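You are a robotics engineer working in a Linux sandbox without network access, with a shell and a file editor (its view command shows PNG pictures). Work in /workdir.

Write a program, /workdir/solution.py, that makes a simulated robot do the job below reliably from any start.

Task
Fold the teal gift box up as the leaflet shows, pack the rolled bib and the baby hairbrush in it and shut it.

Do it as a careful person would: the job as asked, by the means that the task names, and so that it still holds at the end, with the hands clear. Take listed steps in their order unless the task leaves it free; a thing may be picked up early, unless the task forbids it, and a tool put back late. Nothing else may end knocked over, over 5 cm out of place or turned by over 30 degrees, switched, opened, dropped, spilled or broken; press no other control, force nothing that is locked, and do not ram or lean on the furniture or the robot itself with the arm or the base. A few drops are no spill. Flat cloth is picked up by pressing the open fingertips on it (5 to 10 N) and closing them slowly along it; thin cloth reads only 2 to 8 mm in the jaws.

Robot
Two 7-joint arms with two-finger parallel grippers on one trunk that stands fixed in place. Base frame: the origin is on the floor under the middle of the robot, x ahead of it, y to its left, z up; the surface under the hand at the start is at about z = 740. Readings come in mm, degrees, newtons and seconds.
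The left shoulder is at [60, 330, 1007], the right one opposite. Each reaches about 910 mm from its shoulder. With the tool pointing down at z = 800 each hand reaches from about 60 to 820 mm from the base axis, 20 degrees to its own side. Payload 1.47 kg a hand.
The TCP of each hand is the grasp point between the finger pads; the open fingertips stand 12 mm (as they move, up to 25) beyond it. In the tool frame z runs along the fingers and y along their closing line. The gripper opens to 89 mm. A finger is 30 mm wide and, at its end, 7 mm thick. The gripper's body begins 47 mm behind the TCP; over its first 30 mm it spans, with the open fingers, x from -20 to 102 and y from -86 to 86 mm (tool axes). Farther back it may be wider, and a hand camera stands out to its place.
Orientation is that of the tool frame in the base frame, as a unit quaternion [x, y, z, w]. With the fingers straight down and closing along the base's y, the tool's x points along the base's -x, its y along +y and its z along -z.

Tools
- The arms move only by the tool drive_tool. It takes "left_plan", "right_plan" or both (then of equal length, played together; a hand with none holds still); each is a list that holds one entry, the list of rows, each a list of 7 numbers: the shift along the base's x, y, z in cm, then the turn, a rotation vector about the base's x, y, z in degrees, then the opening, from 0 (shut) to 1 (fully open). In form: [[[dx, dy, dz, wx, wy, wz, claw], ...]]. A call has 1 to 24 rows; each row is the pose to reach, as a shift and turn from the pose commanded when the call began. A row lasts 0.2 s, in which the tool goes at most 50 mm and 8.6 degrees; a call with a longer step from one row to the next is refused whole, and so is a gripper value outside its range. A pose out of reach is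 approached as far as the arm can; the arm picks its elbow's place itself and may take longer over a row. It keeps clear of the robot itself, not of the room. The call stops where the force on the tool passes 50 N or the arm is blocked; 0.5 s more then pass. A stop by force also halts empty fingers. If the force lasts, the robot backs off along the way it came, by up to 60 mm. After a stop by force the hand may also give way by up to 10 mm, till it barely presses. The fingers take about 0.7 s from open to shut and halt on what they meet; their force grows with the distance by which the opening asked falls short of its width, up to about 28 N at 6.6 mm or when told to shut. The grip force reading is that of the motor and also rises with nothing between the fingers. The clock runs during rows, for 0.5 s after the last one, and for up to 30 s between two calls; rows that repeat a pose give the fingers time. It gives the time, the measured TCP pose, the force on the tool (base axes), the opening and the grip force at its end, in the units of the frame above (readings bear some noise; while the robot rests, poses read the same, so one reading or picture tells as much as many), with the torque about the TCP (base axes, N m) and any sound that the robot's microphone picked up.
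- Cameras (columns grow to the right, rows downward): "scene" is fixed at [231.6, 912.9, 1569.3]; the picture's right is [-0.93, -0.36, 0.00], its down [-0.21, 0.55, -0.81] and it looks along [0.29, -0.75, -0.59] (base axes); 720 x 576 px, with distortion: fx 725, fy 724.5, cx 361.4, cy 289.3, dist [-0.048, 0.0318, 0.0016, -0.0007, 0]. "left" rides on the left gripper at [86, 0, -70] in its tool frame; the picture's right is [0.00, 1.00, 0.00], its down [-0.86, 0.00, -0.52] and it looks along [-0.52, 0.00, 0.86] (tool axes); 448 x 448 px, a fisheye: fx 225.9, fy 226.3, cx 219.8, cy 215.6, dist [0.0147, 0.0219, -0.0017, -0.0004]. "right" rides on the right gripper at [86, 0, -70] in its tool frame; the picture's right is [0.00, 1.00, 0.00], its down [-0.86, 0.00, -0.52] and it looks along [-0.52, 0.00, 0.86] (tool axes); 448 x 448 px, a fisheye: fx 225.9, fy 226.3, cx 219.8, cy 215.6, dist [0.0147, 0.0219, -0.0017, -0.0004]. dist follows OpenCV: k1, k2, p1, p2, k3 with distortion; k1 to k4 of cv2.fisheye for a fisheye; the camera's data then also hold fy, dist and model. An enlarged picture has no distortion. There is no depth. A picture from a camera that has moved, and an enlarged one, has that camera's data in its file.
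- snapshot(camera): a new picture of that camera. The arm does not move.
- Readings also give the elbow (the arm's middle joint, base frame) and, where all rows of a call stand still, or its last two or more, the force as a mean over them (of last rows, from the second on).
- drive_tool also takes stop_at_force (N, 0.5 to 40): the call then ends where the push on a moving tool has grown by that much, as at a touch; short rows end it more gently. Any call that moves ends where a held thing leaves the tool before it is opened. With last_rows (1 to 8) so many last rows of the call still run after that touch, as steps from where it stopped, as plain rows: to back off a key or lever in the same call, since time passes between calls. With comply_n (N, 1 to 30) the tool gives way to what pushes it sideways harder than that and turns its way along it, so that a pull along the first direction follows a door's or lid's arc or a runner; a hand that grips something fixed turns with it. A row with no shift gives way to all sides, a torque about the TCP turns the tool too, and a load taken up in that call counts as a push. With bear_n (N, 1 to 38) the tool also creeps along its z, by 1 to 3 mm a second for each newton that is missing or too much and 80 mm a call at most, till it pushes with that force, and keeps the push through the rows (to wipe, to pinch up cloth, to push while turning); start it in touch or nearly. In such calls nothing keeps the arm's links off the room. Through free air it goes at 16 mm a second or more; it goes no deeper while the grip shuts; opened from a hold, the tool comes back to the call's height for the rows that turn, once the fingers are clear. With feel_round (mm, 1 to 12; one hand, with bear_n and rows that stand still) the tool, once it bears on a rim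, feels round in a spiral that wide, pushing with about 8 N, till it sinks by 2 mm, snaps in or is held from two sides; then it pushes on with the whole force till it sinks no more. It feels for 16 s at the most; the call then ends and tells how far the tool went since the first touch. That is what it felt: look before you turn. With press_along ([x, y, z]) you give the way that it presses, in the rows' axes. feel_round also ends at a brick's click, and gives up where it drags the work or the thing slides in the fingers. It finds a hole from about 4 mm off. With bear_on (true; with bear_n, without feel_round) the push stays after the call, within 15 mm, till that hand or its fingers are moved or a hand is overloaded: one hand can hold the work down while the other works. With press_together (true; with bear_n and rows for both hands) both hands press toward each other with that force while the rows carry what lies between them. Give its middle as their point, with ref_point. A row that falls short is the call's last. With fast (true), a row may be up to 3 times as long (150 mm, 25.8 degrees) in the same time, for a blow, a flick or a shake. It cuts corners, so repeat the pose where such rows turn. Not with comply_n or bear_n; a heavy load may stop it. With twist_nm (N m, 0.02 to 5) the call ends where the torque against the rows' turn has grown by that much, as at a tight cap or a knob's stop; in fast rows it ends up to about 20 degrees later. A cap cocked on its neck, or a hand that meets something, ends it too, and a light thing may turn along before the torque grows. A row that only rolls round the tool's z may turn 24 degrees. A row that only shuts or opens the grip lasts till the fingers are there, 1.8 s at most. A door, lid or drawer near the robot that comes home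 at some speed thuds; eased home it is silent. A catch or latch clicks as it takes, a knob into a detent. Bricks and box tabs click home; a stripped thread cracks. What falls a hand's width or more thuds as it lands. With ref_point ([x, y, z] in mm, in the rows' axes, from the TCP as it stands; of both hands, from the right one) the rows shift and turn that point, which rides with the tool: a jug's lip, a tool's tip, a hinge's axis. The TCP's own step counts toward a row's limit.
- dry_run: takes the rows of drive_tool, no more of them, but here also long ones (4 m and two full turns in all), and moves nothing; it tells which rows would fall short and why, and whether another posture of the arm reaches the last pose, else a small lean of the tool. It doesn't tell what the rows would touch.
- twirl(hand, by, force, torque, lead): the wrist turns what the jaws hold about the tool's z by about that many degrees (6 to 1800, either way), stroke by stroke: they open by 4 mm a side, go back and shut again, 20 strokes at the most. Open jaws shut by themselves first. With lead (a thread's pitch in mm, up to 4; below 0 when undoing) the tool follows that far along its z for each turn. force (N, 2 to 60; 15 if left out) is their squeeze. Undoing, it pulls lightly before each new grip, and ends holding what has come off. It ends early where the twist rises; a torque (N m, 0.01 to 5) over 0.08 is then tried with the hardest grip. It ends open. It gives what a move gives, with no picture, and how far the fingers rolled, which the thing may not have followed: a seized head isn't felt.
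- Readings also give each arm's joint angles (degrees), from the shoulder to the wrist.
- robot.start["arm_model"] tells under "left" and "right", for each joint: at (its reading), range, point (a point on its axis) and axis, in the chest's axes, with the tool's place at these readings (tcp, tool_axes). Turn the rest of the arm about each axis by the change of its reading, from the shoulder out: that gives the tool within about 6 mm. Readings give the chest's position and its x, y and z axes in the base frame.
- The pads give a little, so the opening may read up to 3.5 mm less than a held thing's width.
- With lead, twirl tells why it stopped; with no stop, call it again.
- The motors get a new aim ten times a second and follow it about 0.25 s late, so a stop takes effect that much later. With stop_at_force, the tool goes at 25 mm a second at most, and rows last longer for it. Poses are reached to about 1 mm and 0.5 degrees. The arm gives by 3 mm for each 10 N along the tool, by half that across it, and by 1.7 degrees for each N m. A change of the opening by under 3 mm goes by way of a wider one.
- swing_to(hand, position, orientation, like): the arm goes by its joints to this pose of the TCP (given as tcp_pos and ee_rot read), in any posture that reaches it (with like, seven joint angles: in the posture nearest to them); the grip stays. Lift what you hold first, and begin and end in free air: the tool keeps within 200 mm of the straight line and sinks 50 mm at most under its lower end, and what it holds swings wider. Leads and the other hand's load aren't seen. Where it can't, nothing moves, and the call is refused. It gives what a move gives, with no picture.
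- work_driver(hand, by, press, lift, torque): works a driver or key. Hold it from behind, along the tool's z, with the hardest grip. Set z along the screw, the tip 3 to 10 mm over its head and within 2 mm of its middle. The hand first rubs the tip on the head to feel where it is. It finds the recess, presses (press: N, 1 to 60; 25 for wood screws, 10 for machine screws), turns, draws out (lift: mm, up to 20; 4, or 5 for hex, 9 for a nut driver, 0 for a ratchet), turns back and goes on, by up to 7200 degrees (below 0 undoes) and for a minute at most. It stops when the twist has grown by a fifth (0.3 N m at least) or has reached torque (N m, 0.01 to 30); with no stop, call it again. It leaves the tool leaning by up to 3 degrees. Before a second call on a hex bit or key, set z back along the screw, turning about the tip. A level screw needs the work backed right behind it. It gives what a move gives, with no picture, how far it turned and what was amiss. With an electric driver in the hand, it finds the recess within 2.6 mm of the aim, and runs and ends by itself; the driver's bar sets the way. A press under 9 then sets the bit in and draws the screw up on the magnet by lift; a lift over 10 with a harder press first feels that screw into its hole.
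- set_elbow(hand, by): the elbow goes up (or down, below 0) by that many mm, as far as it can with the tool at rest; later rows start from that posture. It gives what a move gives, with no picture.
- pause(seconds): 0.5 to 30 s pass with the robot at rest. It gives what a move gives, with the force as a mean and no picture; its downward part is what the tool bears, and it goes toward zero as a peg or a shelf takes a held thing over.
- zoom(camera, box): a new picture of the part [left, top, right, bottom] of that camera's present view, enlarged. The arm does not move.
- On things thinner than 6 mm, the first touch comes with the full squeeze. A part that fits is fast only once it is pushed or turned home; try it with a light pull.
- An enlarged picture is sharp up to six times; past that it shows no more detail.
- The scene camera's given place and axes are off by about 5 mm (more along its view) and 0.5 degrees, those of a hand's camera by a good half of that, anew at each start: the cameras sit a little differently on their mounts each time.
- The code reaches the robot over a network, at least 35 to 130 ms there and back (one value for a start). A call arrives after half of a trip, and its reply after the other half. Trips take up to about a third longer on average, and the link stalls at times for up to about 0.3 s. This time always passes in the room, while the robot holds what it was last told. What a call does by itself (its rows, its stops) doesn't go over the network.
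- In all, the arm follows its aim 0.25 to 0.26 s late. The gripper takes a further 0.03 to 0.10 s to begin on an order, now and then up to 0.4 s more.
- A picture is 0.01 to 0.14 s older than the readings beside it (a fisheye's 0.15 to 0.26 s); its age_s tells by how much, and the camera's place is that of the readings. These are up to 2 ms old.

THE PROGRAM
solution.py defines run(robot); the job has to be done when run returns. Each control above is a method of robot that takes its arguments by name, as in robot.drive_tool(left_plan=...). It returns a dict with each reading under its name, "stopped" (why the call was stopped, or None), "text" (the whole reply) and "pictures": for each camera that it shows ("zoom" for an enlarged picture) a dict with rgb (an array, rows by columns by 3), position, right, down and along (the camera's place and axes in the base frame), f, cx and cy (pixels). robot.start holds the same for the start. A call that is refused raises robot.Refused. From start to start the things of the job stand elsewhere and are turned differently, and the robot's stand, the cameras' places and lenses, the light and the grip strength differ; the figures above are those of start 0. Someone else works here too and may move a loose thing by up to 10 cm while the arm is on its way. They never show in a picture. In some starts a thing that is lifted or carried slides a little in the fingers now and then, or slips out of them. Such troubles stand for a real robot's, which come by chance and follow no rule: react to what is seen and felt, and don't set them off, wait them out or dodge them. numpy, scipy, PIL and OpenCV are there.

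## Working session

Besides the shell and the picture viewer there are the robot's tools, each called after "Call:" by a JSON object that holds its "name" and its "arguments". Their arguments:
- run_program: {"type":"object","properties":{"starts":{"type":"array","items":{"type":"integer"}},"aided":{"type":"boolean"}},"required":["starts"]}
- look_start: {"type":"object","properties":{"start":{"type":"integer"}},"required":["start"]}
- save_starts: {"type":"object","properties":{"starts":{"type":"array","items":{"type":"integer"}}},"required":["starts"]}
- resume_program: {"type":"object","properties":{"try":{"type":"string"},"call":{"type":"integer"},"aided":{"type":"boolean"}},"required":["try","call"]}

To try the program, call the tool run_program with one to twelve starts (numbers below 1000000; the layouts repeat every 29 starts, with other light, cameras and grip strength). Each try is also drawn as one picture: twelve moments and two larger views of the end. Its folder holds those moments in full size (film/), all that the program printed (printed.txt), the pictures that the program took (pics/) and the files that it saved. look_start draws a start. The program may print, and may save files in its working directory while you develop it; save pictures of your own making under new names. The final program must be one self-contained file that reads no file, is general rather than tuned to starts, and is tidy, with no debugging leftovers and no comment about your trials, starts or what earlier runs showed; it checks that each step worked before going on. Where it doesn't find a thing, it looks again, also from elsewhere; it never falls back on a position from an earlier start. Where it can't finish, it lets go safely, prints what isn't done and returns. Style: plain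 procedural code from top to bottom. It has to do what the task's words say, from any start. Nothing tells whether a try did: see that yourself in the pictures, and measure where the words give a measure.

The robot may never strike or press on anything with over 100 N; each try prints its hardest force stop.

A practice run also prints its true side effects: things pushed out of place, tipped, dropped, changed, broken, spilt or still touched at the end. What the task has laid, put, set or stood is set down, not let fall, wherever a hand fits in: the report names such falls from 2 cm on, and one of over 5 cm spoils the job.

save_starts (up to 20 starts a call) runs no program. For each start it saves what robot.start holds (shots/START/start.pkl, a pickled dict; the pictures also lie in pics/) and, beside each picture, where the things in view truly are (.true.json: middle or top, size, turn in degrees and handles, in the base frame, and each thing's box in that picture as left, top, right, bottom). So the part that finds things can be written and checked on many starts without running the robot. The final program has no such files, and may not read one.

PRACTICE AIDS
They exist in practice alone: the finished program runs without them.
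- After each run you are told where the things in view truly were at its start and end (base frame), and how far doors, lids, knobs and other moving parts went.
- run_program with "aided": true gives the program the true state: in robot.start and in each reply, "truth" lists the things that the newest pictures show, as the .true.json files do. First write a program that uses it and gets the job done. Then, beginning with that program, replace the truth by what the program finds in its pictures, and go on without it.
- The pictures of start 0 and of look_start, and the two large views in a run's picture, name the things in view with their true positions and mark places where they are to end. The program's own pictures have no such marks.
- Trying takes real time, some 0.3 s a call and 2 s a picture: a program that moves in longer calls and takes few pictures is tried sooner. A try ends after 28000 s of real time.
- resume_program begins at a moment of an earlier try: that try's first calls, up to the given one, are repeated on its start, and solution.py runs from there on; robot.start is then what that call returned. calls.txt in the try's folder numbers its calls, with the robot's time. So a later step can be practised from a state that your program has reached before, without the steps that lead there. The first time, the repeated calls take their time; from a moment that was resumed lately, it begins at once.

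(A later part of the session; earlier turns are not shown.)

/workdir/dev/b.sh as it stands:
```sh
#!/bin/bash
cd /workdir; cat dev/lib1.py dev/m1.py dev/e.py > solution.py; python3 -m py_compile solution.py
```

Call:
{"name": "resume_program", "arguments": {"try": "070_start27", "call": 311, "aided": true}}

```text
start 27: the program crashed; ended at 710 s after 69 calls; force stops 0; side effects: gift brush is still touched; picture: runs/075_start27/film.png
truly, at the start (base frame, mm): teal gift box middle [597.0, 54.0, 741.0], turned -27.0 degrees; rolled bib middle [492.0, 385.0, 753.0], turned 168.0 degrees; teal gift box inside top [598.0, 55.0, 743.0], turned -27.0 degrees; baby hairbrush middle [696.0, -206.0, 752.0], turned 130.0 degrees; teal gift box left lid wing middle [590.0, 287.0, 741.0], turned to 0.0 degrees (shut 90.0, open 0.0); teal gift box left back ear middle [534.0, 201.0, 741.0], turned to 0.0 degrees (shut 90.0, open 0.0); teal gift box right front ear middle [660.0, -94.0, 741.0], turned to -0.0 degrees (shut 90.0, open 0.0); teal gift box lid middle [689.0, 233.0, 741.0], turned to 0.0 degrees (shut 90.0, open 0.0); teal gift box back wall middle [644.0, 146.0, 741.0], turned to -0.0 degrees (shut 90.0, open 0.0); teal gift box inner wall middle [523.0, -91.0, 741.0], turned to -0.0 degrees (shut 90.0, open 0.0); teal gift box lid flap middle [731.0, 316.0, 741.0], turned to 0.0 degrees (shut 90.0, open 0.0); teal gift box wall top middle [536.0, -65.0, 741.0], turned to -0.0 degrees (shut 90.0, open 0.0); teal gift box front wall middle [550.0, -38.0, 741.0], turned to -0.0 degrees (shut 90.0, open 0.0); teal gift box left side middle [487.0, 110.0, 741.0], turned to 0.0 degrees (shut 90.0, open 0.0); teal gift box right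 side middle [706.0, -3.0, 741.0], turned to 0.0 degrees (shut 90.0, open 0.0); teal gift box right lid wing middle [790.0, 184.0, 741.0], turned to 0.0 degrees (shut 90.0, open 0.0)
truly, at the end (base frame, mm): teal gift box middle [556.0, 51.0, 741.0], turned 81.0 degrees; rolled bib middle [524.0, 49.0, 756.0], turned 82.0 degrees; teal gift box inside top [554.0, 52.0, 743.0], turned 81.0 degrees; baby hairbrush middle [571.0, -322.0, 814.0], turned -74.0 degrees; plain roller middle [630.0, -468.0, 760.0], turned -90.0 degrees; thumb nut middle [475.0, -460.0, 748.0], turned 90.0 degrees; plain roller middle [630.0, -528.0, 760.0], turned -90.0 degrees; thumb nut middle [475.0, -522.0, 748.0], turned 90.0 degrees; roller rest middle [630.0, -560.0, 745.0], turned -90.0 degrees; thumb nut middle [475.0, -584.0, 748.0], turned 90.0 degrees; teal gift box left side middle [541.0, -44.0, 768.0], turned to 89.0 degrees (shut 90.0, open 0.0); teal gift box left front ear middle [618.0, -27.0, 769.0], turned to 89.6 degrees (shut 90.0, open 0.0); teal gift box left back ear middle [475.0, -5.0, 769.0], turned to 95.0 degrees (shut 90.0, open 0.0); teal gift box left lid wing middle [372.0, -13.0, 829.0], turned to 89.7 degrees (shut 90.0, open 0.0); teal gift box wall top middle [628.0, 40.0, 795.0], turned to 87.0 degrees (shut 90.0, open 0.0); teal gift box inner wall middle [624.0, 41.0, 769.0], turned to 92.3 degrees (shut 90.0, open 0.0)
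truly, parts that move: teal gift box left lid wing turns from 90 (shut) to 0 (open) degrees: 0 at the start, 0 to 89.7 on the way, 89.7 at the end; teal gift box left back ear turns from 90 (shut) to 0 (open) degrees: 0 at the start, 0 to 95 on the way, 95 at the end; teal gift box right front ear turns from 90 (shut) to 0 (open) degrees: -0 at the start, -0 to 89.6 on the way, 89.6 at the end; teal gift box lid turns from 90 (shut) to 0 (open) degrees: 0 at the start, -0.4 to 0 on the way, -0.4 at the end; teal gift box back wall turns from 90 (shut) to 0 (open) degrees: -0 at the start, -0 to 35.3 on the way, 34.1 at the end; teal gift box inner wall turns from 90 (shut) to 0 (open) degrees: -0 at the start, -0 to 93.1 on the way, 92.3 at the end; teal gift box lid flap turns from 90 (shut) to 0 (open) degrees: 0 at the start, 0 to 58.4 on the way, 58.4 at the end; teal gift box wall top turns from 90 (shut) to 0 (open) degrees: -0 at the start, -0 to 87 on the way, 87 at the end
Traceback (most recent call last):
  File "solution.py", line 1620, in run
    _r2(robot); S.things['brush']=S.things['brush']; carry('brush',vec(560,-330,110)); drops('brush',-26,[150,40,125,65,100,85])
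                                                                                       ~~~~~^^^^^^^^^^^^^^^^^^^^^^^^^^^^^^^^^^^^
  File "solution.py", line 1617, in drops
    if dx!=list_[-1]: carry(name,home)
                      ~~~~~^^^^^^^^^^^
  File "solution.py", line 843, in carry
    if not set_down(target):
           ~~~~~~~~^^^^^^^^
  File "solution.py", line 1599, in set_down
    if not DROP: return _sd(target)
                        ~~~^^^^^^^^
  File "solution.py", line 819, in set_down
    move({hand: way_over(hand, lifted(target, CARRY))}, step=35, free=True)
    ~~~~^^^^^^^^^^^^^^^^^^^^^^^^^^^^^^^^^^^^^^^^^^^^^^^^^^^^^^^^^^^^^^^^^^^
  File "solution.py", line 233, in move
    done = drive({hand: rows[hand][:24] for hand in driven}, options)
  File "solution.py", line 1527, in drive
    try: return _drive(rows,options)
                ~~~~~~^^^^^^^^^^^^^^
  File "solution.py", line 218, in drive
    raise Hitch("an arm could not reach")
<run_path>.Hitch: an arm could not reach
```

```bash
cd /workdir; cut -c1-130 runs/075*/log.txt | grep -v -E 'see\(|find bib' | awk '/DROPPED/{p=1} /RESULT/{print;p=0} p||/Trace|Error/' | head -80
```

```text
DROPPED at 150 centre [-154.6  -35.5   12. ] yaw -60 tilt 0
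# Could not pack brush: dropped
  find brush [ 568.4 -108.2   21.5] 0.87 err [-1.6 -1.2] 1
  find brush [ 567.1 -110.1   22. ] 0.87 err [-2.9 -3.1] 1
  find brush [ 567.  -110.    22.3] 0.88 err [-3. -3.] 1
  find brush [ 565.3 -109.5   23. ] 0.85 err [-4.7 -2.5] 2
  find brush [585.4  49.5  79.4] 0.95 err [-1.6 -5.5] -1
RESULT 150 True centre [  7.8 -26.5  15. ] yaw -1 tilt 0 |box -1 0 1 y0.2 t0 fw=90 wt=8
```

```bash
cd /workdir; ls; wc -l src/*.py; cat b.sh; ls runs | tail -8; cat dev/drop.py
```

```text
__pycache__
b.sh
cu.sh
dev
fp.sh
lg.sh
pics
rs.py
runs
shots
solution.py
src
start0
tk.sh
tmp
vb.sh
    31 src/e.py
    86 src/hook.py
   270 src/p1.py
   401 src/p2.py
   345 src/p3.py
   487 src/p4.py
  1620 total
#!/bin/bash
cd /workdir; cat src/p[0-9].py src/hook.py src/e.py > solution.py; python3 -m py_compile solution.py; date +%T
070_start6
070_start7
070_start8
071_start27
072_start27
073_start27
074_start15
075_start27

NAMES={'bib':'rolled bib','brush':'baby hairbrush'}
def tpose(name):
    t=truth().get(NAMES[name])
    return '?' if not t else 'centre %s yaw %.0f tilt %.0f'%(to_box(t['centre']),(t['yaw']-S.place[2]+90)%180-90,t['tilt'])
_sd=set_down
DROP=[]
def set_down(target):
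    if not DROP: return _sd(target)
    dx=DROP.pop();hand=S.held.hand;a=S.aim[hand];b=lifted(target,CARRY)
    centre=to_box(vec(*S.things[S.held.name][:2],0))[0]
    t=np.clip(1-dx/abs(centre),0,1)
    p=Pose(a.at+(b.at-a.at)*t,Rotation.from_rotvec((b.turn*a.turn.inv()).as_rotvec()*t)*a.turn,0)
    move({hand:p},step=35,hold=1)
    move({hand:p._replace(opening=GRIPS[S.held.name][1]+30)},hold=3)
    log('DROPPED at',dx,tpose(S.held.name))
    move({hand:lifted(p,60)._replace(opening=GRIPS[S.held.name][1]+30)})
    move({hand:lifted(p,60)},hold=3)
    raise Hitch('dropped')
def drops(name,y,list_):
    home=S.things[name].copy()
    for dx in list_:
        DROP.append(dx)
        ok=_att('pack '+name,pack,(name,y))
        log('RESULT',dx,ok,tpose(name),tstate()[:30])
        if not ok: return
        if dx!=list_[-1]: carry(name,home)
```

```bash
cd /workdir; cat src/p1.py src/p2.py
```

```text
"""Fold the teal gift box, pack the rolled bib and the baby hairbrush in it and shut it.

Lengths are in mm, angles in degrees, forces in N. Most places are given in the box's
frame: its origin is on the table under the middle of the base, x points away from the
robot and y toward the lid. S.F is the hand at the front wall's end of the blank and S.L
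the hand at the lid's end. One hand pins the card to the table while the other folds.
"""
import re
from collections import namedtuple
from types import SimpleNamespace

import cv2
import numpy as np
from scipy.optimize import least_squares
from scipy.spatial.transform import Rotation

HANDS = ("left", "right")
SIDEWAYS = {"left": 1, "right": -1}
X, Y, Z = np.eye(3)
FULL_OPENING = 88.6
REACH = 712          # from the shoulder to the spot under the wrist
WRIST = 271          # from the fingertips to the wrist
HOVER = 110          # the hand's height for a look at a thing
CARRY = 68           # a carried thing's height, just over the box's walls
SURE = .75           # the agreement with a picture from which a thing counts as found
GRIPS = {"bib": (0, 47), "brush": (-12, 16)}   # where along its length a thing is held, its width there
JOINT_GIVE = np.array([.83, .83, .87, 1.25, 1.2, 1.2, 1.2]) * 1e-6   # rad per N mm

Pose = namedtuple("Pose", "at turn opening")
S = SimpleNamespace()    # what the program knows at the moment


class Hitch(Exception):
    """A move or a step did not go as planned."""


def sin(a):
    return np.sin(np.radians(a))


def cos(a):
    return np.cos(np.radians(a))


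def tan(a):
    return np.tan(np.radians(a))


def vec(*a):
    return np.array(a, float)


def unit(v):
    return v / np.linalg.norm(v, axis=-1, keepdims=True)


# ---------------------------------------------------------------- frames and poses

def box_axes(place):
    """The box frame's axes as columns, for a place (x, y, heading)."""
    c, s = cos(place[2]), sin(place[2])
    return np.array([[c, -s * S.side, 0], [s, c * S.side, 0], [0, 0, 1]])


def to_base(p, place=None):
    place = S.place if place is None else place
    return np.asarray(p, float) @ box_axes(place).T + (place[0], place[1], S.table)


def to_box(p, place=None):
    place = S.place if place is None else place
    return (np.asarray(p, float) - (place[0], place[1], S.table)) @ box_axes(place)


def finger_length(opening):
    """How far the fingertips stand beyond the TCP."""
    return np.sqrt(55 ** 2 - (opening / 2 - 8.6) ** 2) - 30


def base_pose(tip, along, camera, opening=0):
    """Fingertips at tip, pointing along, the camera toward camera; all in the base frame."""
    z = unit(vec(*along))
    x = unit(camera - z * (camera @ z))
    turn = Rotation.from_matrix(np.column_stack([x, np.cross(z, x), z]))
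    return Pose(tip - z * finger_length(opening), turn, opening)


def pose(tip, along, camera, opening=0):
    """As base_pose, in the box frame."""
    axes = box_axes(S.place)
    return base_pose(to_base(tip), axes @ along, axes @ camera, opening)


def lifted(target, height):
    return target._replace(at=target.at + Z * height)


def lean(toward, angle):
    """The fingers' direction when the hand leans from upright toward a side."""
    return -Z * cos(angle) - toward * sin(angle)


def finger(p, toward, angle=25):
    """Shut fingers over p, leaning to the camera's side, their lowest corner at p's height."""
    return pose(vec(*p) + Z * 14 * sin(angle), lean(toward, angle), toward)


def outward(hand):
    """The box frame's direction toward this hand's own side."""
    return Y if hand == S.L else -Y


def other(hand):
    return HANDS[hand == "left"]


def shoulder(hand):
    chest = np.array(S.robot.start["chest axes"]).T
    return S.robot.start["chest position"] + chest @ S.robot.start["arm_model"][hand]["point"][0]


def reach_short(hand, wrists):
    """By how much the spots under the wrist lie out of the arm's reach."""
    return np.linalg.norm((wrists - shoulder(hand))[..., :2], axis=-1) - REACH


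def reachable(hand, target):
    """The pose, leaning toward the shoulder as far as it has to for the arm to reach it."""
    for _ in range(20):
        arm = target.at - target.turn.apply(Z * (WRIST - 25)) - shoulder(hand)
        if np.linalg.norm(arm) < REACH + 3:
            break
        target = target._replace(turn=Rotation.from_rotvec(unit(np.cross(arm, Z)) * .035) * target.turn)
    return target


def measured(hand):
    return Pose(vec(*S.last[hand + "_tcp_pos"]), Rotation.from_quat(S.last[hand + "_ee_rot"]),
                S.aim[hand].opening)


def width(hand):
    return S.last[hand + "_grip_width"]


def fingertip(hand):
    now = measured(hand)
    return to_box(now.at + now.turn.apply(Z * finger_length(min(width(hand), FULL_OPENING))))


def force(hand):
    return vec(*S.last[hand + "_force"]) @ box_axes(S.place)


def pins(hand):
    return bool(S.pin and S.pin.pose and S.pin.hand == hand)


def bears(hand):
    return hand + "_still pressing with" in S.last


def loaded(hand, target, load):
    """The pose to ask for so that the yielding arm stands at target with load on its fingertips."""
    model = S.robot.start["arm_model"][hand]
    turn, shift, points, axes = np.eye(3), np.zeros(3), [], []
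    changes = np.radians(np.subtract(S.last[hand + "_joint angles"], model["at"]))
    for axis, point, change in zip(np.array(model["axis"]), np.array(model["point"]), changes):
        points.append(turn @ point + shift)
        axes.append(turn @ axis)
        step = Rotation.from_rotvec(unit(axis) * change).as_matrix()
        shift = shift + turn @ (point - step @ point)
        turn = turn @ step
    z = turn @ model["tool_axes"][2]
    jacobian = np.cross(axes, turn @ model["tcp"] + shift + 24 * z - points).T
    give = jacobian * JOINT_GIVE @ jacobian.T + .18 * np.eye(3) + .09 * np.outer(z, z)
    return target._replace(at=target.at - give @ box_axes(S.place) @ load)


# ---------------------------------------------------------------- moving

def rows_through(start, targets, step, turn_step):
    rows = []
    for end in targets:
        turn = (end.turn * start.turn.inv()).as_rotvec()
        count = int(max(1, np.ceil(np.linalg.norm(end.at - start.at) / step - 1e-6),
                        np.ceil(np.degrees(np.linalg.norm(turn)) / turn_step - 1e-6)))
        steps = list(range(1, count + 1))
        if (start.at - end.at)[2] / count > 20 and end.at[2] < S.table + 50:   # ease down to the table
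            steps[-1:] = count - .45, count - .15, count
        rows += [Pose(start.at + (end.at - start.at) * t, Rotation.from_rotvec(turn * t) * start.turn,
                      end.opening) for t in np.divide(steps, count)]
        start = end
    return rows


def drive(rows, options):
    """One call of drive_tool; gives the number of rows done."""
    plans = {}
    for hand, poses in rows.items():
        aim = S.aim[hand]
        plans[hand + "_plan"] = [[[*map(float, (p.at - aim.at) / 10),
                                   *map(float, (p.turn * aim.turn.inv()).as_rotvec(degrees=True)),
                                   float(min(1, p.opening / FULL_OPENING))] for p in poses]]
    S.last = S.robot.drive_tool(**plans, **options)
    S.clicks += S.last["text"].count("click")
    short = re.findall(r"(left|right) hand out of reach.*?row (\d+).*?short by ([\d.]+) mm and ([\d.]+)",
                       S.last["text"])
    ended = re.findall(r"stopped in row (\d+)", S.last["text"]) + [s[1] for s in short]
    done = min([len(p) for p in rows.values()] + [max(1, int(n)) for n in ended])
    for hand, poses in rows.items():
        S.aim[hand] = poses[done - 1]
    for hand, _, shift, turn in short:
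        S.aim[hand] = loaded(hand, measured(hand), force(hand))
    if S.last["stopped"]:
        S.aim.update({hand: measured(hand) for hand in HANDS if not bears(hand)})
    if any(float(shift) > 5 or float(turn) > 3 for _, _, shift, turn in short):
        raise Hitch("an arm could not reach")
    return done


def move(targets, step=45, turn_step=8, hold=0, free=False, **options):
    """Take the hands through their poses together. free: they end in the air, so that the
    measured poses can stand in for the asked ones. Gives True if stop_at_force ended it.
    A stop makes both hands give way; after a harmless one both take up their work again."""
    paths = {hand: [path] if isinstance(path, Pose) else path for hand, path in targets.items()}
    rows = {hand: rows_through(S.aim[hand], paths.get(hand, [S.aim[hand]]), step, turn_step)
            for hand in HANDS}
    driven, stops = list(paths), 0
    while rows["left"]:
        count = max(map(len, rows.values())) + hold
        rows, hold = {hand: r + r[-1:] * (count - len(r)) for hand, r in rows.items()}, 0
        done = drive({hand: rows[hand][:24] for hand in driven}, options)
        stop = S.last["stopped"]
        if stop:
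            lost_touch = "left the tool" in stop
            if "stop_at_force" in options and not lost_touch:
                return True
            if S.held or not lost_touch or stops == 4:
                raise Hitch("a hand was " + stop)
            driven = [hand for hand in HANDS if hand in paths or not bears(hand)]
            done, stops = done - 1, stops + 1
        rows = {hand: rows_through(S.aim[hand], r[done:], 48, 8.4) for hand, r in rows.items()}
    if free:
        S.aim.update({hand: measured(hand) for hand in paths if not pins(hand)})
    return False


def swing(hand, target, posture):
    S.last = S.robot.swing_to(hand=hand, position=[float(v) for v in target.at],
                              orientation=[float(v) for v in target.turn.as_quat()],
                              like=[float(v) for v in posture])
    S.aim[hand] = measured(hand)
    if S.last["stopped"]:
        raise Hitch("a swing was stopped: " + S.last["stopped"])


def wait(seconds):
    S.last = S.robot.pause(seconds=seconds)
    S.clicks += S.last["text"].count("click")


def begin(robot):
    S.robot, S.last, S.clicks = robot, robot.start, 0
    S.table, S.side, S.place, S.bench = 740.0, 1, vec(0, 0, 0), None
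    S.F, S.L = "right", "left"
    S.pin, S.held, S.folds, S.things, S.locked = None, None, {}, {}, False
    S.mounts = {hand: np.zeros(6) for hand in HANDS}
    S.aim = {hand: Pose(None, None, FULL_OPENING) for hand in HANDS}
    S.aim = {hand: measured(hand) for hand in HANDS}


# ---------------------------------------------------------------- the shapes of the things

END = {-1: "near", 1: "far"}
Panel = namedtuple("Panel", "parent hinge outward outline")


def blank_panels():
    """The flat blank: each panel's parent, a point of its hinge, its direction and its outline."""
    def whole(*half):
        return list(half) + [(-x, y) for x, y in half[::-1]]

    panels = {
        "base": Panel(None, (0, 0), Y, whole((96.5, -76.5), (96.5, 76.5))),
        "front wall": Panel("base", (0, -76.5), -Y, whole((98, -76.5), (98, -129.5))),
        "wall top": Panel("front wall", (0, -129.5), -Y, whole((96, -129.5), (96, -136.5))),
        "inner wall": Panel("wall top", (0, -136.5), -Y, whole((94, -136.5), (91, -186.5))),
        "back wall": Panel("base", (0, 76.5), Y, whole((97, 76.5), (97, 129.5))),
        "lid": Panel("back wall", (0, 129.5), Y, whole((92, 129.5), (92, 272.5))),
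        "flap": Panel("lid", (0, 272.5), Y, whole((87, 272.5), (76, 317.5)))}
    for sx, end in END.items():
        def half(*outline, sy=1):
            return [(sx * x, sy * y) for x, y in outline]

        ear = (99, 73.4), (147.5, 73.4), (147.5, 112), (138, 133), (99, 133)
        panels[end + " side"] = Panel("base", (sx * 96.5, 0), sx * X,
                                      half((96.5, -73.5), (149.5, -73.5), (149.5, 73.5), (96.5, 73.5)))
        panels[end + " front ear"] = Panel(end + " side", (0, -73.4), -Y, half(*ear, sy=-1))
        panels[end + " back ear"] = Panel(end + " side", (0, 73.4), Y, half(*ear))
        panels[end + " tab"] = Panel("inner wall", (0, -186.5), -Y,
                                     half((36, -180), (70, -180), (70, -189.5), (36, -189.5)))
        panels[end + " wing"] = Panel("lid", (sx * 92, 0), sx * X, half(
            (92, 135), (108, 141), (120, 154), (131, 171), (137, 187), (137, 249), (92, 265)))
    return panels


PANELS = blank_panels()

# Areas on the table as oblongs: (half length along x, lowest y, highest y).
BLANK_AREA = [(150, -133, 133), (137, 0, 260), (96, -190, 318)]
WORK_AREA = BLANK_AREA + [(186, -30, 30), (172, 190, 240), (28, -216, 348)]
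THING_AREA = [(68, -23, 23)]


def folded(folds):
    """Each panel's mid-plane corners and normal in the box frame, for the hinge angles in folds."""
    motions, faces = {None: (np.eye(3), np.zeros(3))}, {}
    for name, panel in PANELS.items():
        turn, shift = motions[panel.parent]
        if folds.get(name):
            hinge = vec(*panel.hinge, 1.5)
            fold = Rotation.from_rotvec(np.cross(panel.outward, Z) * np.radians(folds[name])).as_matrix()
            turn, shift = turn @ fold, shift + turn @ (hinge - fold @ hinge)
        motions[name] = turn, shift
        faces[name] = np.array([(*p, 1.5) for p in panel.outline]) @ turn.T + shift, turn[:, 2]
    return faces


def grid(*ranges):
    return np.stack(np.meshgrid(*ranges, indexing="ij"), -1).reshape(-1, len(ranges)).astype(float)


def spread(reach, step):
    return np.arange(-round(reach / step), round(reach / step) + 1) * step


def panel_points(folds):
    """Points spread evenly over all panels."""
    points = []
    for corners, _ in folded(folds).values():
        a, b, c, d = corners[[0, len(corners) // 2 - 1, -2, -1]]
        counts = np.round(np.linalg.norm([b - a, d - a], axis=1) / 22)
        shares = grid(*[(np.arange(n) + .5) / n for n in counts])
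        points += [(a + (b - a) * u) * (1 - v) + (d + (c - d) * u) * v for u, v in shares]
    return np.array(points)


def rim(half_length, half_width, z, x=0, squareness=1):
    """Points round an oval, or with a small squareness a rounded oblong."""
    a = np.arange(5, 360, 10)
    u, v = (np.sign(f(a)) * abs(f(a)) ** squareness for f in (cos, sin))
    return np.column_stack([x + half_length * u, half_width * v, z + 0 * a])


# What the pictures show at points on and round each thing: (points, colour, weight).
# Their x is the long axis; the brush's points toward its head.
LOOKS = {
    "bib": [(grid([-58, -48, -38, -30, 30, 38, 48, 58], [-15, 0, 15], [17]), "yellow", 2),
            (grid(spread(16, 8), [-16, 16], [17]), "wood", .5),
            (rim(76, 33, 12, squareness=.3), "plain", 1.5)],
    "brush": [(grid(np.arange(-65, -6, 4), [-5, 0, 5], [10]), "wood", 2),
              (rim(34, 18.5, 7, x=31), "wood", .5),
              (rim(33, 17, 7, x=31), "head", .5),
              (np.r_[grid(31 + spread(25, 5), spread(6, 6), [25]), grid(31 + spread(12, 4), [-12, 12], [25])],
               "tufts", 1.3),
              (np.r_[grid(np.arange(-72, -12, 5), [-14, 14], [8]), grid([-72], spread(8, 2), [8])], "plain", 1),
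< truncated lines 368-382 >
...on.from_rotvec(mount[3:], degrees=True).as_matrix() @ view.axes)


def bent(angle, k):
    square = angle * angle
    return angle * (1 + square * (k[0] + square * (k[1] + square * (k[2] + square * k[3]))))


def pixel_rays(view, pixels):
    """Unit rays of pixels (column, row), in the camera's axes."""
    flat = (pixels - view.centre) / view.focal
    radius = np.linalg.norm(flat, axis=-1, keepdims=True) + 1e-9
    angle = radius.copy()
    for _ in range(8):
        angle *= radius / bent(angle, view.dist)
    return np.concatenate([flat / radius * np.sin(angle), np.cos(angle)], -1)


def read_at(view, image, points):
    """The image's values where points of the base frame are seen; 0 outside the picture."""
    eye, axes = camera(view)
    p = ((points - eye) @ axes.T).astype(np.float32).reshape(-1, points.shape[-2], 3)
    radius = np.hypot(p[..., 0], p[..., 1]) + 1e-6
    scale = bent(np.minimum(np.arctan2(radius, p[..., 2]), 1.5), view.dist) / radius
    u, v = ((p[..., i] * scale * view.focal[i] + view.centre[i]).astype(np.float32) for i in (0, 1))
    return cv2.remap(image, u, v, cv2.INTER_LINEAR)


def clear_pixels(view, rays, other_arm):
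    """The pixels that neither the lens's rim, the own gripper's body nor the other arm covers."""
    clear = rays[..., 2] > cos(63)
    clear[int(.76 * len(clear)):] = False
    for centre, radius in other_arm:
        toward = view.axes @ (centre - view.eye)
        clear &= rays @ toward < np.sqrt(max(0, toward @ toward - radius ** 2))
    return clear


def arm_balls(hand, readings):
    """Balls that cover an arm from the gripper's body to the elbow."""
    tcp, elbow = vec(*readings[hand + "_tcp_pos"]), vec(*readings[hand + "_elbow"])
    x, _, z = Rotation.from_quat(readings[hand + "_ee_rot"]).as_matrix().T
    wrist = tcp - z * (WRIST - 25)
    return ([(tcp - z * back, 55) for back in range(80, WRIST, 30)] + [(tcp - z * 85 + x * 70, 42)]
            + [(wrist + (elbow - wrist) * t, 62) for t in np.linspace(0, 1, 10)])


def make_view(hand, picture, readings):
    """A picture with its camera and, for each colour, a map: 1 for it, -1 against it, 0 unknown."""
    view = SimpleNamespace(hand=hand, eye=vec(*picture["position"]), dist=picture["dist"],
                           axes=np.array([picture[k] for k in ("right", "down", "along")], float),
                           focal=vec(picture["f"], picture["fy"]), centre=vec(picture["cx"], picture["cy"]))
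    rgb = cv2.GaussianBlur(picture["rgb"].astype(np.float32), (0, 0), .7)
    height = len(rgb)
    grey_body = np.median(rgb[int(.84 * height):int(.95 * height), int(.3 * height):int(.7 * height)], (0, 1))
    r, g, b = (rgb * grey_body.mean() / grey_body).transpose(2, 0, 1)
    rays = pixel_rays(view, np.indices(r.shape)[::-1].transpose(1, 2, 0).astype(float))
    clear = clear_pixels(view, rays, arm_balls(other(hand), readings))
    teal = ramp((g - r) / (g + r + 30), .08, .18) * ramp((g - b) / (g + b + 30), -.14, -.08)
    light, warmth = rgb.mean(2), (r - b) / (r + b + 20)
    lightest = clear & (light >= np.percentile(light[clear], 90))
    light_share = light / np.median(light[lightest])
    warm = ramp(warmth - np.clip(np.median(warmth[lightest]), .02, .08), .05, .1) * ramp(light_share, .15, .25)
    yellow = warm * ramp((g - b) / (abs(r - b) + 10), .58, .68)
    bright = ramp(light_share, .42, .56) * (1 - teal) * (1 - warm)
    _, patches, sizes, _ = cv2.connectedComponentsWithStats((bright > .05).astype(np.uint8))
    ground = bright * (sizes[patches, cv2.CC_STAT_AREA] > 1500)   # without the print on the lid
    contrast = np.hypot(*np.gradient(np.log(b + 40)))
    busy = cv2.GaussianBlur(contrast, (0, 0), 1.2)
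    tufts = ramp(busy, .005, .014) * ramp(light_share, .25, .4) * (1 - warm) * (1 - teal)
    maps = {"teal": teal - ground, "yellow": 2 * yellow - warm - bright - teal,
            "wood": warm - 2 * yellow - bright - teal, "tufts": 2 * tufts - 1, "head": 2 * (warm + tufts) - 1,
            "bare": 2 * (bright * ramp(busy, .03, .012) + teal + yellow) - 1,
            "plain": bright + teal - warm, "warm": warm, "clear": 1,
            "beige": ramp((3 * r - 2 * b) / np.median((3 * r - 2 * b)[lightest]), .5, 1),
            "contrast": contrast}
    view.maps = {name: (image * clear).astype(np.float32) for name, image in maps.items()}
    view.outline = pixel_rays(view, outline_pixels((g + b) / 2 - r, teal * clear, ground * clear))
    known = np.zeros_like(clear)
    known[::3, ::3] = abs(view.maps["teal"][::3, ::3]) > .8
    view.rays, view.is_teal = rays[known], view.maps["teal"][known] > 0
    return view


def outline_pixels(signal, teal, bright):
    """Where teal meets something light, to a fraction of a pixel."""
    block = np.ones((7, 7), np.uint8)
    high, low = cv2.dilate(signal, block), cv2.erode(signal, block)
    inside = (signal > (high + low) / 2).astype(np.uint8)
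    border = inside > cv2.erode(inside, cv2.getStructuringElement(cv2.MORPH_CROSS, (3, 3)))
    for shown in (teal, bright):
        border &= cv2.dilate((shown > .9).astype(np.uint8), block[:5, :5]) > 0
    slope = np.stack(np.gradient(signal)[::-1], -1)[border]
    shift = ((high + low) / 2 - signal)[border, None] * slope / ((slope ** 2).sum(1, keepdims=True) + 1e-6)
    return (np.argwhere(border)[:, ::-1] + shift)[np.linalg.norm(shift, axis=1) < 1.5]


def look(hand):
    return make_view(hand, S.robot.snapshot(camera=hand)["pictures"][hand], S.last)


def top_view(view, name, xs, ys, z=0):
    """One of the view's maps laid out on the table: a row for each x, a column for each y."""
    return read_at(view, view.maps[name], grid(xs, ys, [S.table + z]).reshape(len(xs), len(ys), 3))


# ---------------------------------------------------------------- finding things

def placed(points, places, side):
    """Points of a thing's own frame in the base frame, a row for each place (x, y, heading)."""
    c, s = cos(places[:, 2:]), sin(places[:, 2:])
    x, y, z = np.transpose(points) * vec(1, side, 1)[:, None]
    return np.stack([places[:, :1] + c * x - s * y, places[:, 1:2] + s * x + c * y, S.table + z + 0 * c], -1)


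def agreement(views, looks, places, side=1):
    """For each place, how well the pictures show the thing there, from -1 to 1."""
    if len(places) > 20000:
        return np.concatenate([agreement(views, looks, part, side) for part in np.array_split(places, 2)])
    total = 0
    for points, colour, weight in looks:
        points = placed(points, places, side)
        total += weight * sum(read_at(view, view.maps[colour], points).mean(1) for view in views)
    return total / len(views) / sum(weight for _, _, weight in looks)


def best_place(views, looks, places, step, side=1):
    """The best of the places, refined on finer and finer grids, and its agreement."""
    for kept, share in ((50, .33), (20, .16), (1, .1), (1, .05)):
        best = places[np.argsort(-agreement(views, looks, places, side))[:kept], None]
        places = (best + grid(*[spread(1 if kept > 1 else 2, 1)] * 3) * step * share).reshape(-1, 3)
    scores = agreement(views, looks, places, side)
    return places[scores >= scores.max() - .003].mean(0), scores.max()


def find_thing(name, views, near=None):
    """The place of the bib or the brush and how well the best view shows it there."""
    candidates = []
    xs, ys = np.arange(250, 1050, 4), np.arange(-700, 700, 4)
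    for view in views:
        seeds = cv2.dilate(top_view(view, "warm", xs, ys, 10), np.ones((5, 5)))[::3, ::3] > .7
        seeds = grid(xs[::3], ys[::3])[seeds.ravel()]
        if near is not None:
            seeds = seeds[np.linalg.norm(seeds - near[:2], axis=1) < 170]
        if len(seeds):
            places = np.array([(*seed, heading) for seed in seeds for heading in range(0, 360, 12)])
            candidates.append(best_place([view], LOOKS[name], places, vec(12, 12, 12)))
    return max(candidates, key=lambda c: c[1], default=(None, 0))


def beyond_outline(view, rays, place, faces, mount=None):
    """How far rays of the camera pass outside the box's outline, in pixels."""
    eye, axes = camera(view, mount)
    eye = to_box(eye, place)
    corners = np.array([np.resize(c, (8, 3)) if len(c) == 4 else np.r_[c, c[[0] * (8 - len(c))]]
                        for c, _ in faces.values()]) - eye
    normals = np.array([normal for _, normal in faces.values()])[:, None]
    corners -= 1.5 * normals * np.sign((corners * normals).sum(2, keepdims=True))
    planes = np.cross(corners, np.roll(corners, -1, 1))
    planes = np.where(planes.any(2, keepdims=True), planes, planes[:, :1])
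    planes = -unit(planes) * np.sign((planes * corners.mean(1, keepdims=True)).sum(2, keepdims=True))
    middles = unit(corners.mean(1))
    spans = np.arccos((unit(corners) * middles[:, None]).sum(2).min(1, keepdims=True))
    rays = (rays @ axes @ box_axes(place)).T
    past_corners = (np.cos(spans) - middles @ rays) / np.sin(spans)
    return np.maximum((planes @ rays).max(1), past_corners).min(0) * view.focal[0]


def fit_box(views, loose=(), calibrate=False):
    """Refine the box's place, the angles of the loose panels and, on request, the cameras'
    mounts, so that its outline matches the pictures. Gives the number of pixels that match."""
    first = np.r_[S.place, [S.folds.get(name, 0) for name in loose], [-.5] * len(views)]
    doubt = np.r_[30, 30, 10, [6] * len(loose), [.3] * len(views)]
    if calibrate:
        first, doubt = np.r_[first, np.zeros(12)], np.r_[doubt, [3, 3, 3, .3, .3, .3] * 2]

    def unpack(p):
        mounts = dict(zip(HANDS, p[-12:].reshape(2, 6))) if calibrate else S.mounts
        return p[:3], {**S.folds, **dict(zip(loose, p[3:]))}, mounts

    def misses(p, rays):
        place, folds, mounts = unpack(p)
        faces = folded(folds)
        return [beyond_outline(view, r, place, faces, mounts[view.hand]) - bloom
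                for view, r, bloom in zip(views, rays, p[3 + len(loose):])]

    p = first
    for reach in (8, 4, 2, 1.2):
        near = [view.outline[abs(miss) < reach][::2]
                for view, miss in zip(views, misses(p, [view.outline for view in views]))]
        p = least_squares(lambda q: np.r_[np.concatenate(misses(q, near)) / reach, (q - first) / doubt],
                          p, x_scale=doubt, loss="soft_l1", max_nfev=6).x
    S.place, S.folds, S.mounts = unpack(p)
    return sum(2 * len(rays) for rays in near)


def mismatch(view, folds):
    """Counts of pixels: light ones inside the box's outline, teal ones outside it, and all inside."""
    beyond = beyond_outline(view, view.rays, S.place, folded(folds))
    return ramp(-beyond[~view.is_teal], 1, 3).sum(), ramp(beyond[view.is_teal], 0, 2).sum(), np.sum(beyond < 0)


def misfit(views, changes):
    return sum(sum(mismatch(view, {**S.folds, **changes})[:2]) for view in views)


def box_fits(views):
    return all(light < 10 + .035 * area for light, _, area in (mismatch(view, S.folds) for view in views))


def see_box(views, *moved):
    """Update the box's place and the angles of the moved panels."""
    settled = ("ear", "top", "inner") + ("side", "front") * S.locked
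    loose = [name for name, angle in S.folds.items() if angle and not set(name.split()) & set(settled)]
    place, folds = S.place, dict(S.folds)
    for lost in (False, True):
        if lost:
            nearby = grid(spread(140, 20), spread(140, 20), spread(90, 10))
            S.folds = folds
            S.place = search_box(views, place + nearby, vec(20, 20, 10))
        for name in moved:
            S.folds[name] = min(range(0, 111, 5), key=lambda angle: misfit(views, {name: angle})
                                + abs(angle - S.folds.get(name, 0)) / 10)
        if fit_box(views, sorted({*loose, *moved})) > 80 and box_fits(views):
            return
    raise Hitch("the box does not look as it should")


def search_box(views, places, step):
    looks = [(panel_points(S.folds), "teal", 1)]
    return best_place(views, looks, places, step, S.side)[0]


def find_blank(views):
    """Find the flat blank anywhere on the table and name the hands after its ends."""
    xs, ys = np.arange(200, 1000, 8), np.arange(-600, 600, 8)
    teal = sum(top_view(view, "teal", xs, ys) for view in views)
    middle = grid(xs, ys)[np.argmax(cv2.blur(np.clip(teal, -1, 1), (25, 25)))]
    places = grid(middle[0] + spread(150, 25), middle[1] + spread(200, 25), np.arange(0, 360, 10))
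    S.side, S.folds = 1, {}
    S.place = search_box(views, places, vec(25, 25, 10))
    if cos(S.place[2]) < 0:
        S.side, S.place[2] = -1, S.place[2] - 180
    S.place[2] = (S.place[2] + 180) % 360 - 180
    S.F, S.L = HANDS[::-S.side]


def find_edge(views):
    """The table's near edge as (x at y = 0, slope)."""
    ys = S.place[1] + spread(300, 10)
    lines = grid(np.arange(230, S.place[0]), spread(.1, .005))
    points = np.stack(np.broadcast_arrays(lines[:, :1] + lines[:, 1:] * ys, ys, S.table), -1)
    steps = 0
    for view in views:
        outer, inner = ({name: read_at(view, view.maps[name], points + X * by)
                         for name in ("beige", "teal", "clear")} for by in (-3, 3))
        seen = np.minimum(outer["clear"], inner["clear"]) * (np.maximum(outer["teal"], inner["teal"]) < .2)
        steps = steps + ((inner["beige"] - outer["beige"]) * (seen > .99)).sum(1)
    return lines[np.argmax(steps)]


def find_clutter(views):
    """Points of the table where two views show something else than the blank and the things."""
    xs, ys = np.arange(230, 1000, 5), np.arange(-650, 650, 5)
    points = grid(xs, ys, [S.table])
    marks = np.array([cv2.dilate(top_view(view, "contrast", xs, ys), np.ones((3, 3))) > .05 for view in views])
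    plain = np.array([top_view(view, "plain", xs, ys) > .9 for view in views]) & ~marks
    marked = (marks.sum(0) >= 2) & (marks.sum(0) > plain.sum(0))
    marked |= np.all([np.maximum(top_view(view, "beige", xs, ys), top_view(view, "teal", xs, ys)) < .3
                      for view in views], 0)
    marked = cv2.morphologyEx(marked.astype(np.uint8), cv2.MORPH_OPEN, np.ones((2, 2))) > 0
    marked[1::2] = marked[:, 1::2] = False
    points = points[marked.ravel()]
    keep = (past_edge(points) > 20) & (gap(points, S.place[None], BLANK_AREA)[0] > 20)
    for place in S.things.values():
        keep &= gap(points, place[None], THING_AREA)[0] > 25
    return points[keep]


def past_edge(points):
    """How far points of the base frame lie beyond the table's near edge."""
    return points[..., 0] - S.edge[0] - S.edge[1] * points[..., 1]


def gap(points, places, area):
    """How far the points lie outside an area of oblongs, a row for each place of that area."""
    c, s = cos(places[:, 2:]), sin(places[:, 2:])
    dx, dy = points[:, 0] - places[:, :1], points[:, 1] - places[:, 1:2]
    x, y = abs(c * dx + s * dy), (c * dy - s * dx) * S.side
    return np.min([np.maximum(x - half, np.maximum(low - y, y - high)) for half, low, high in area], 0)
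```

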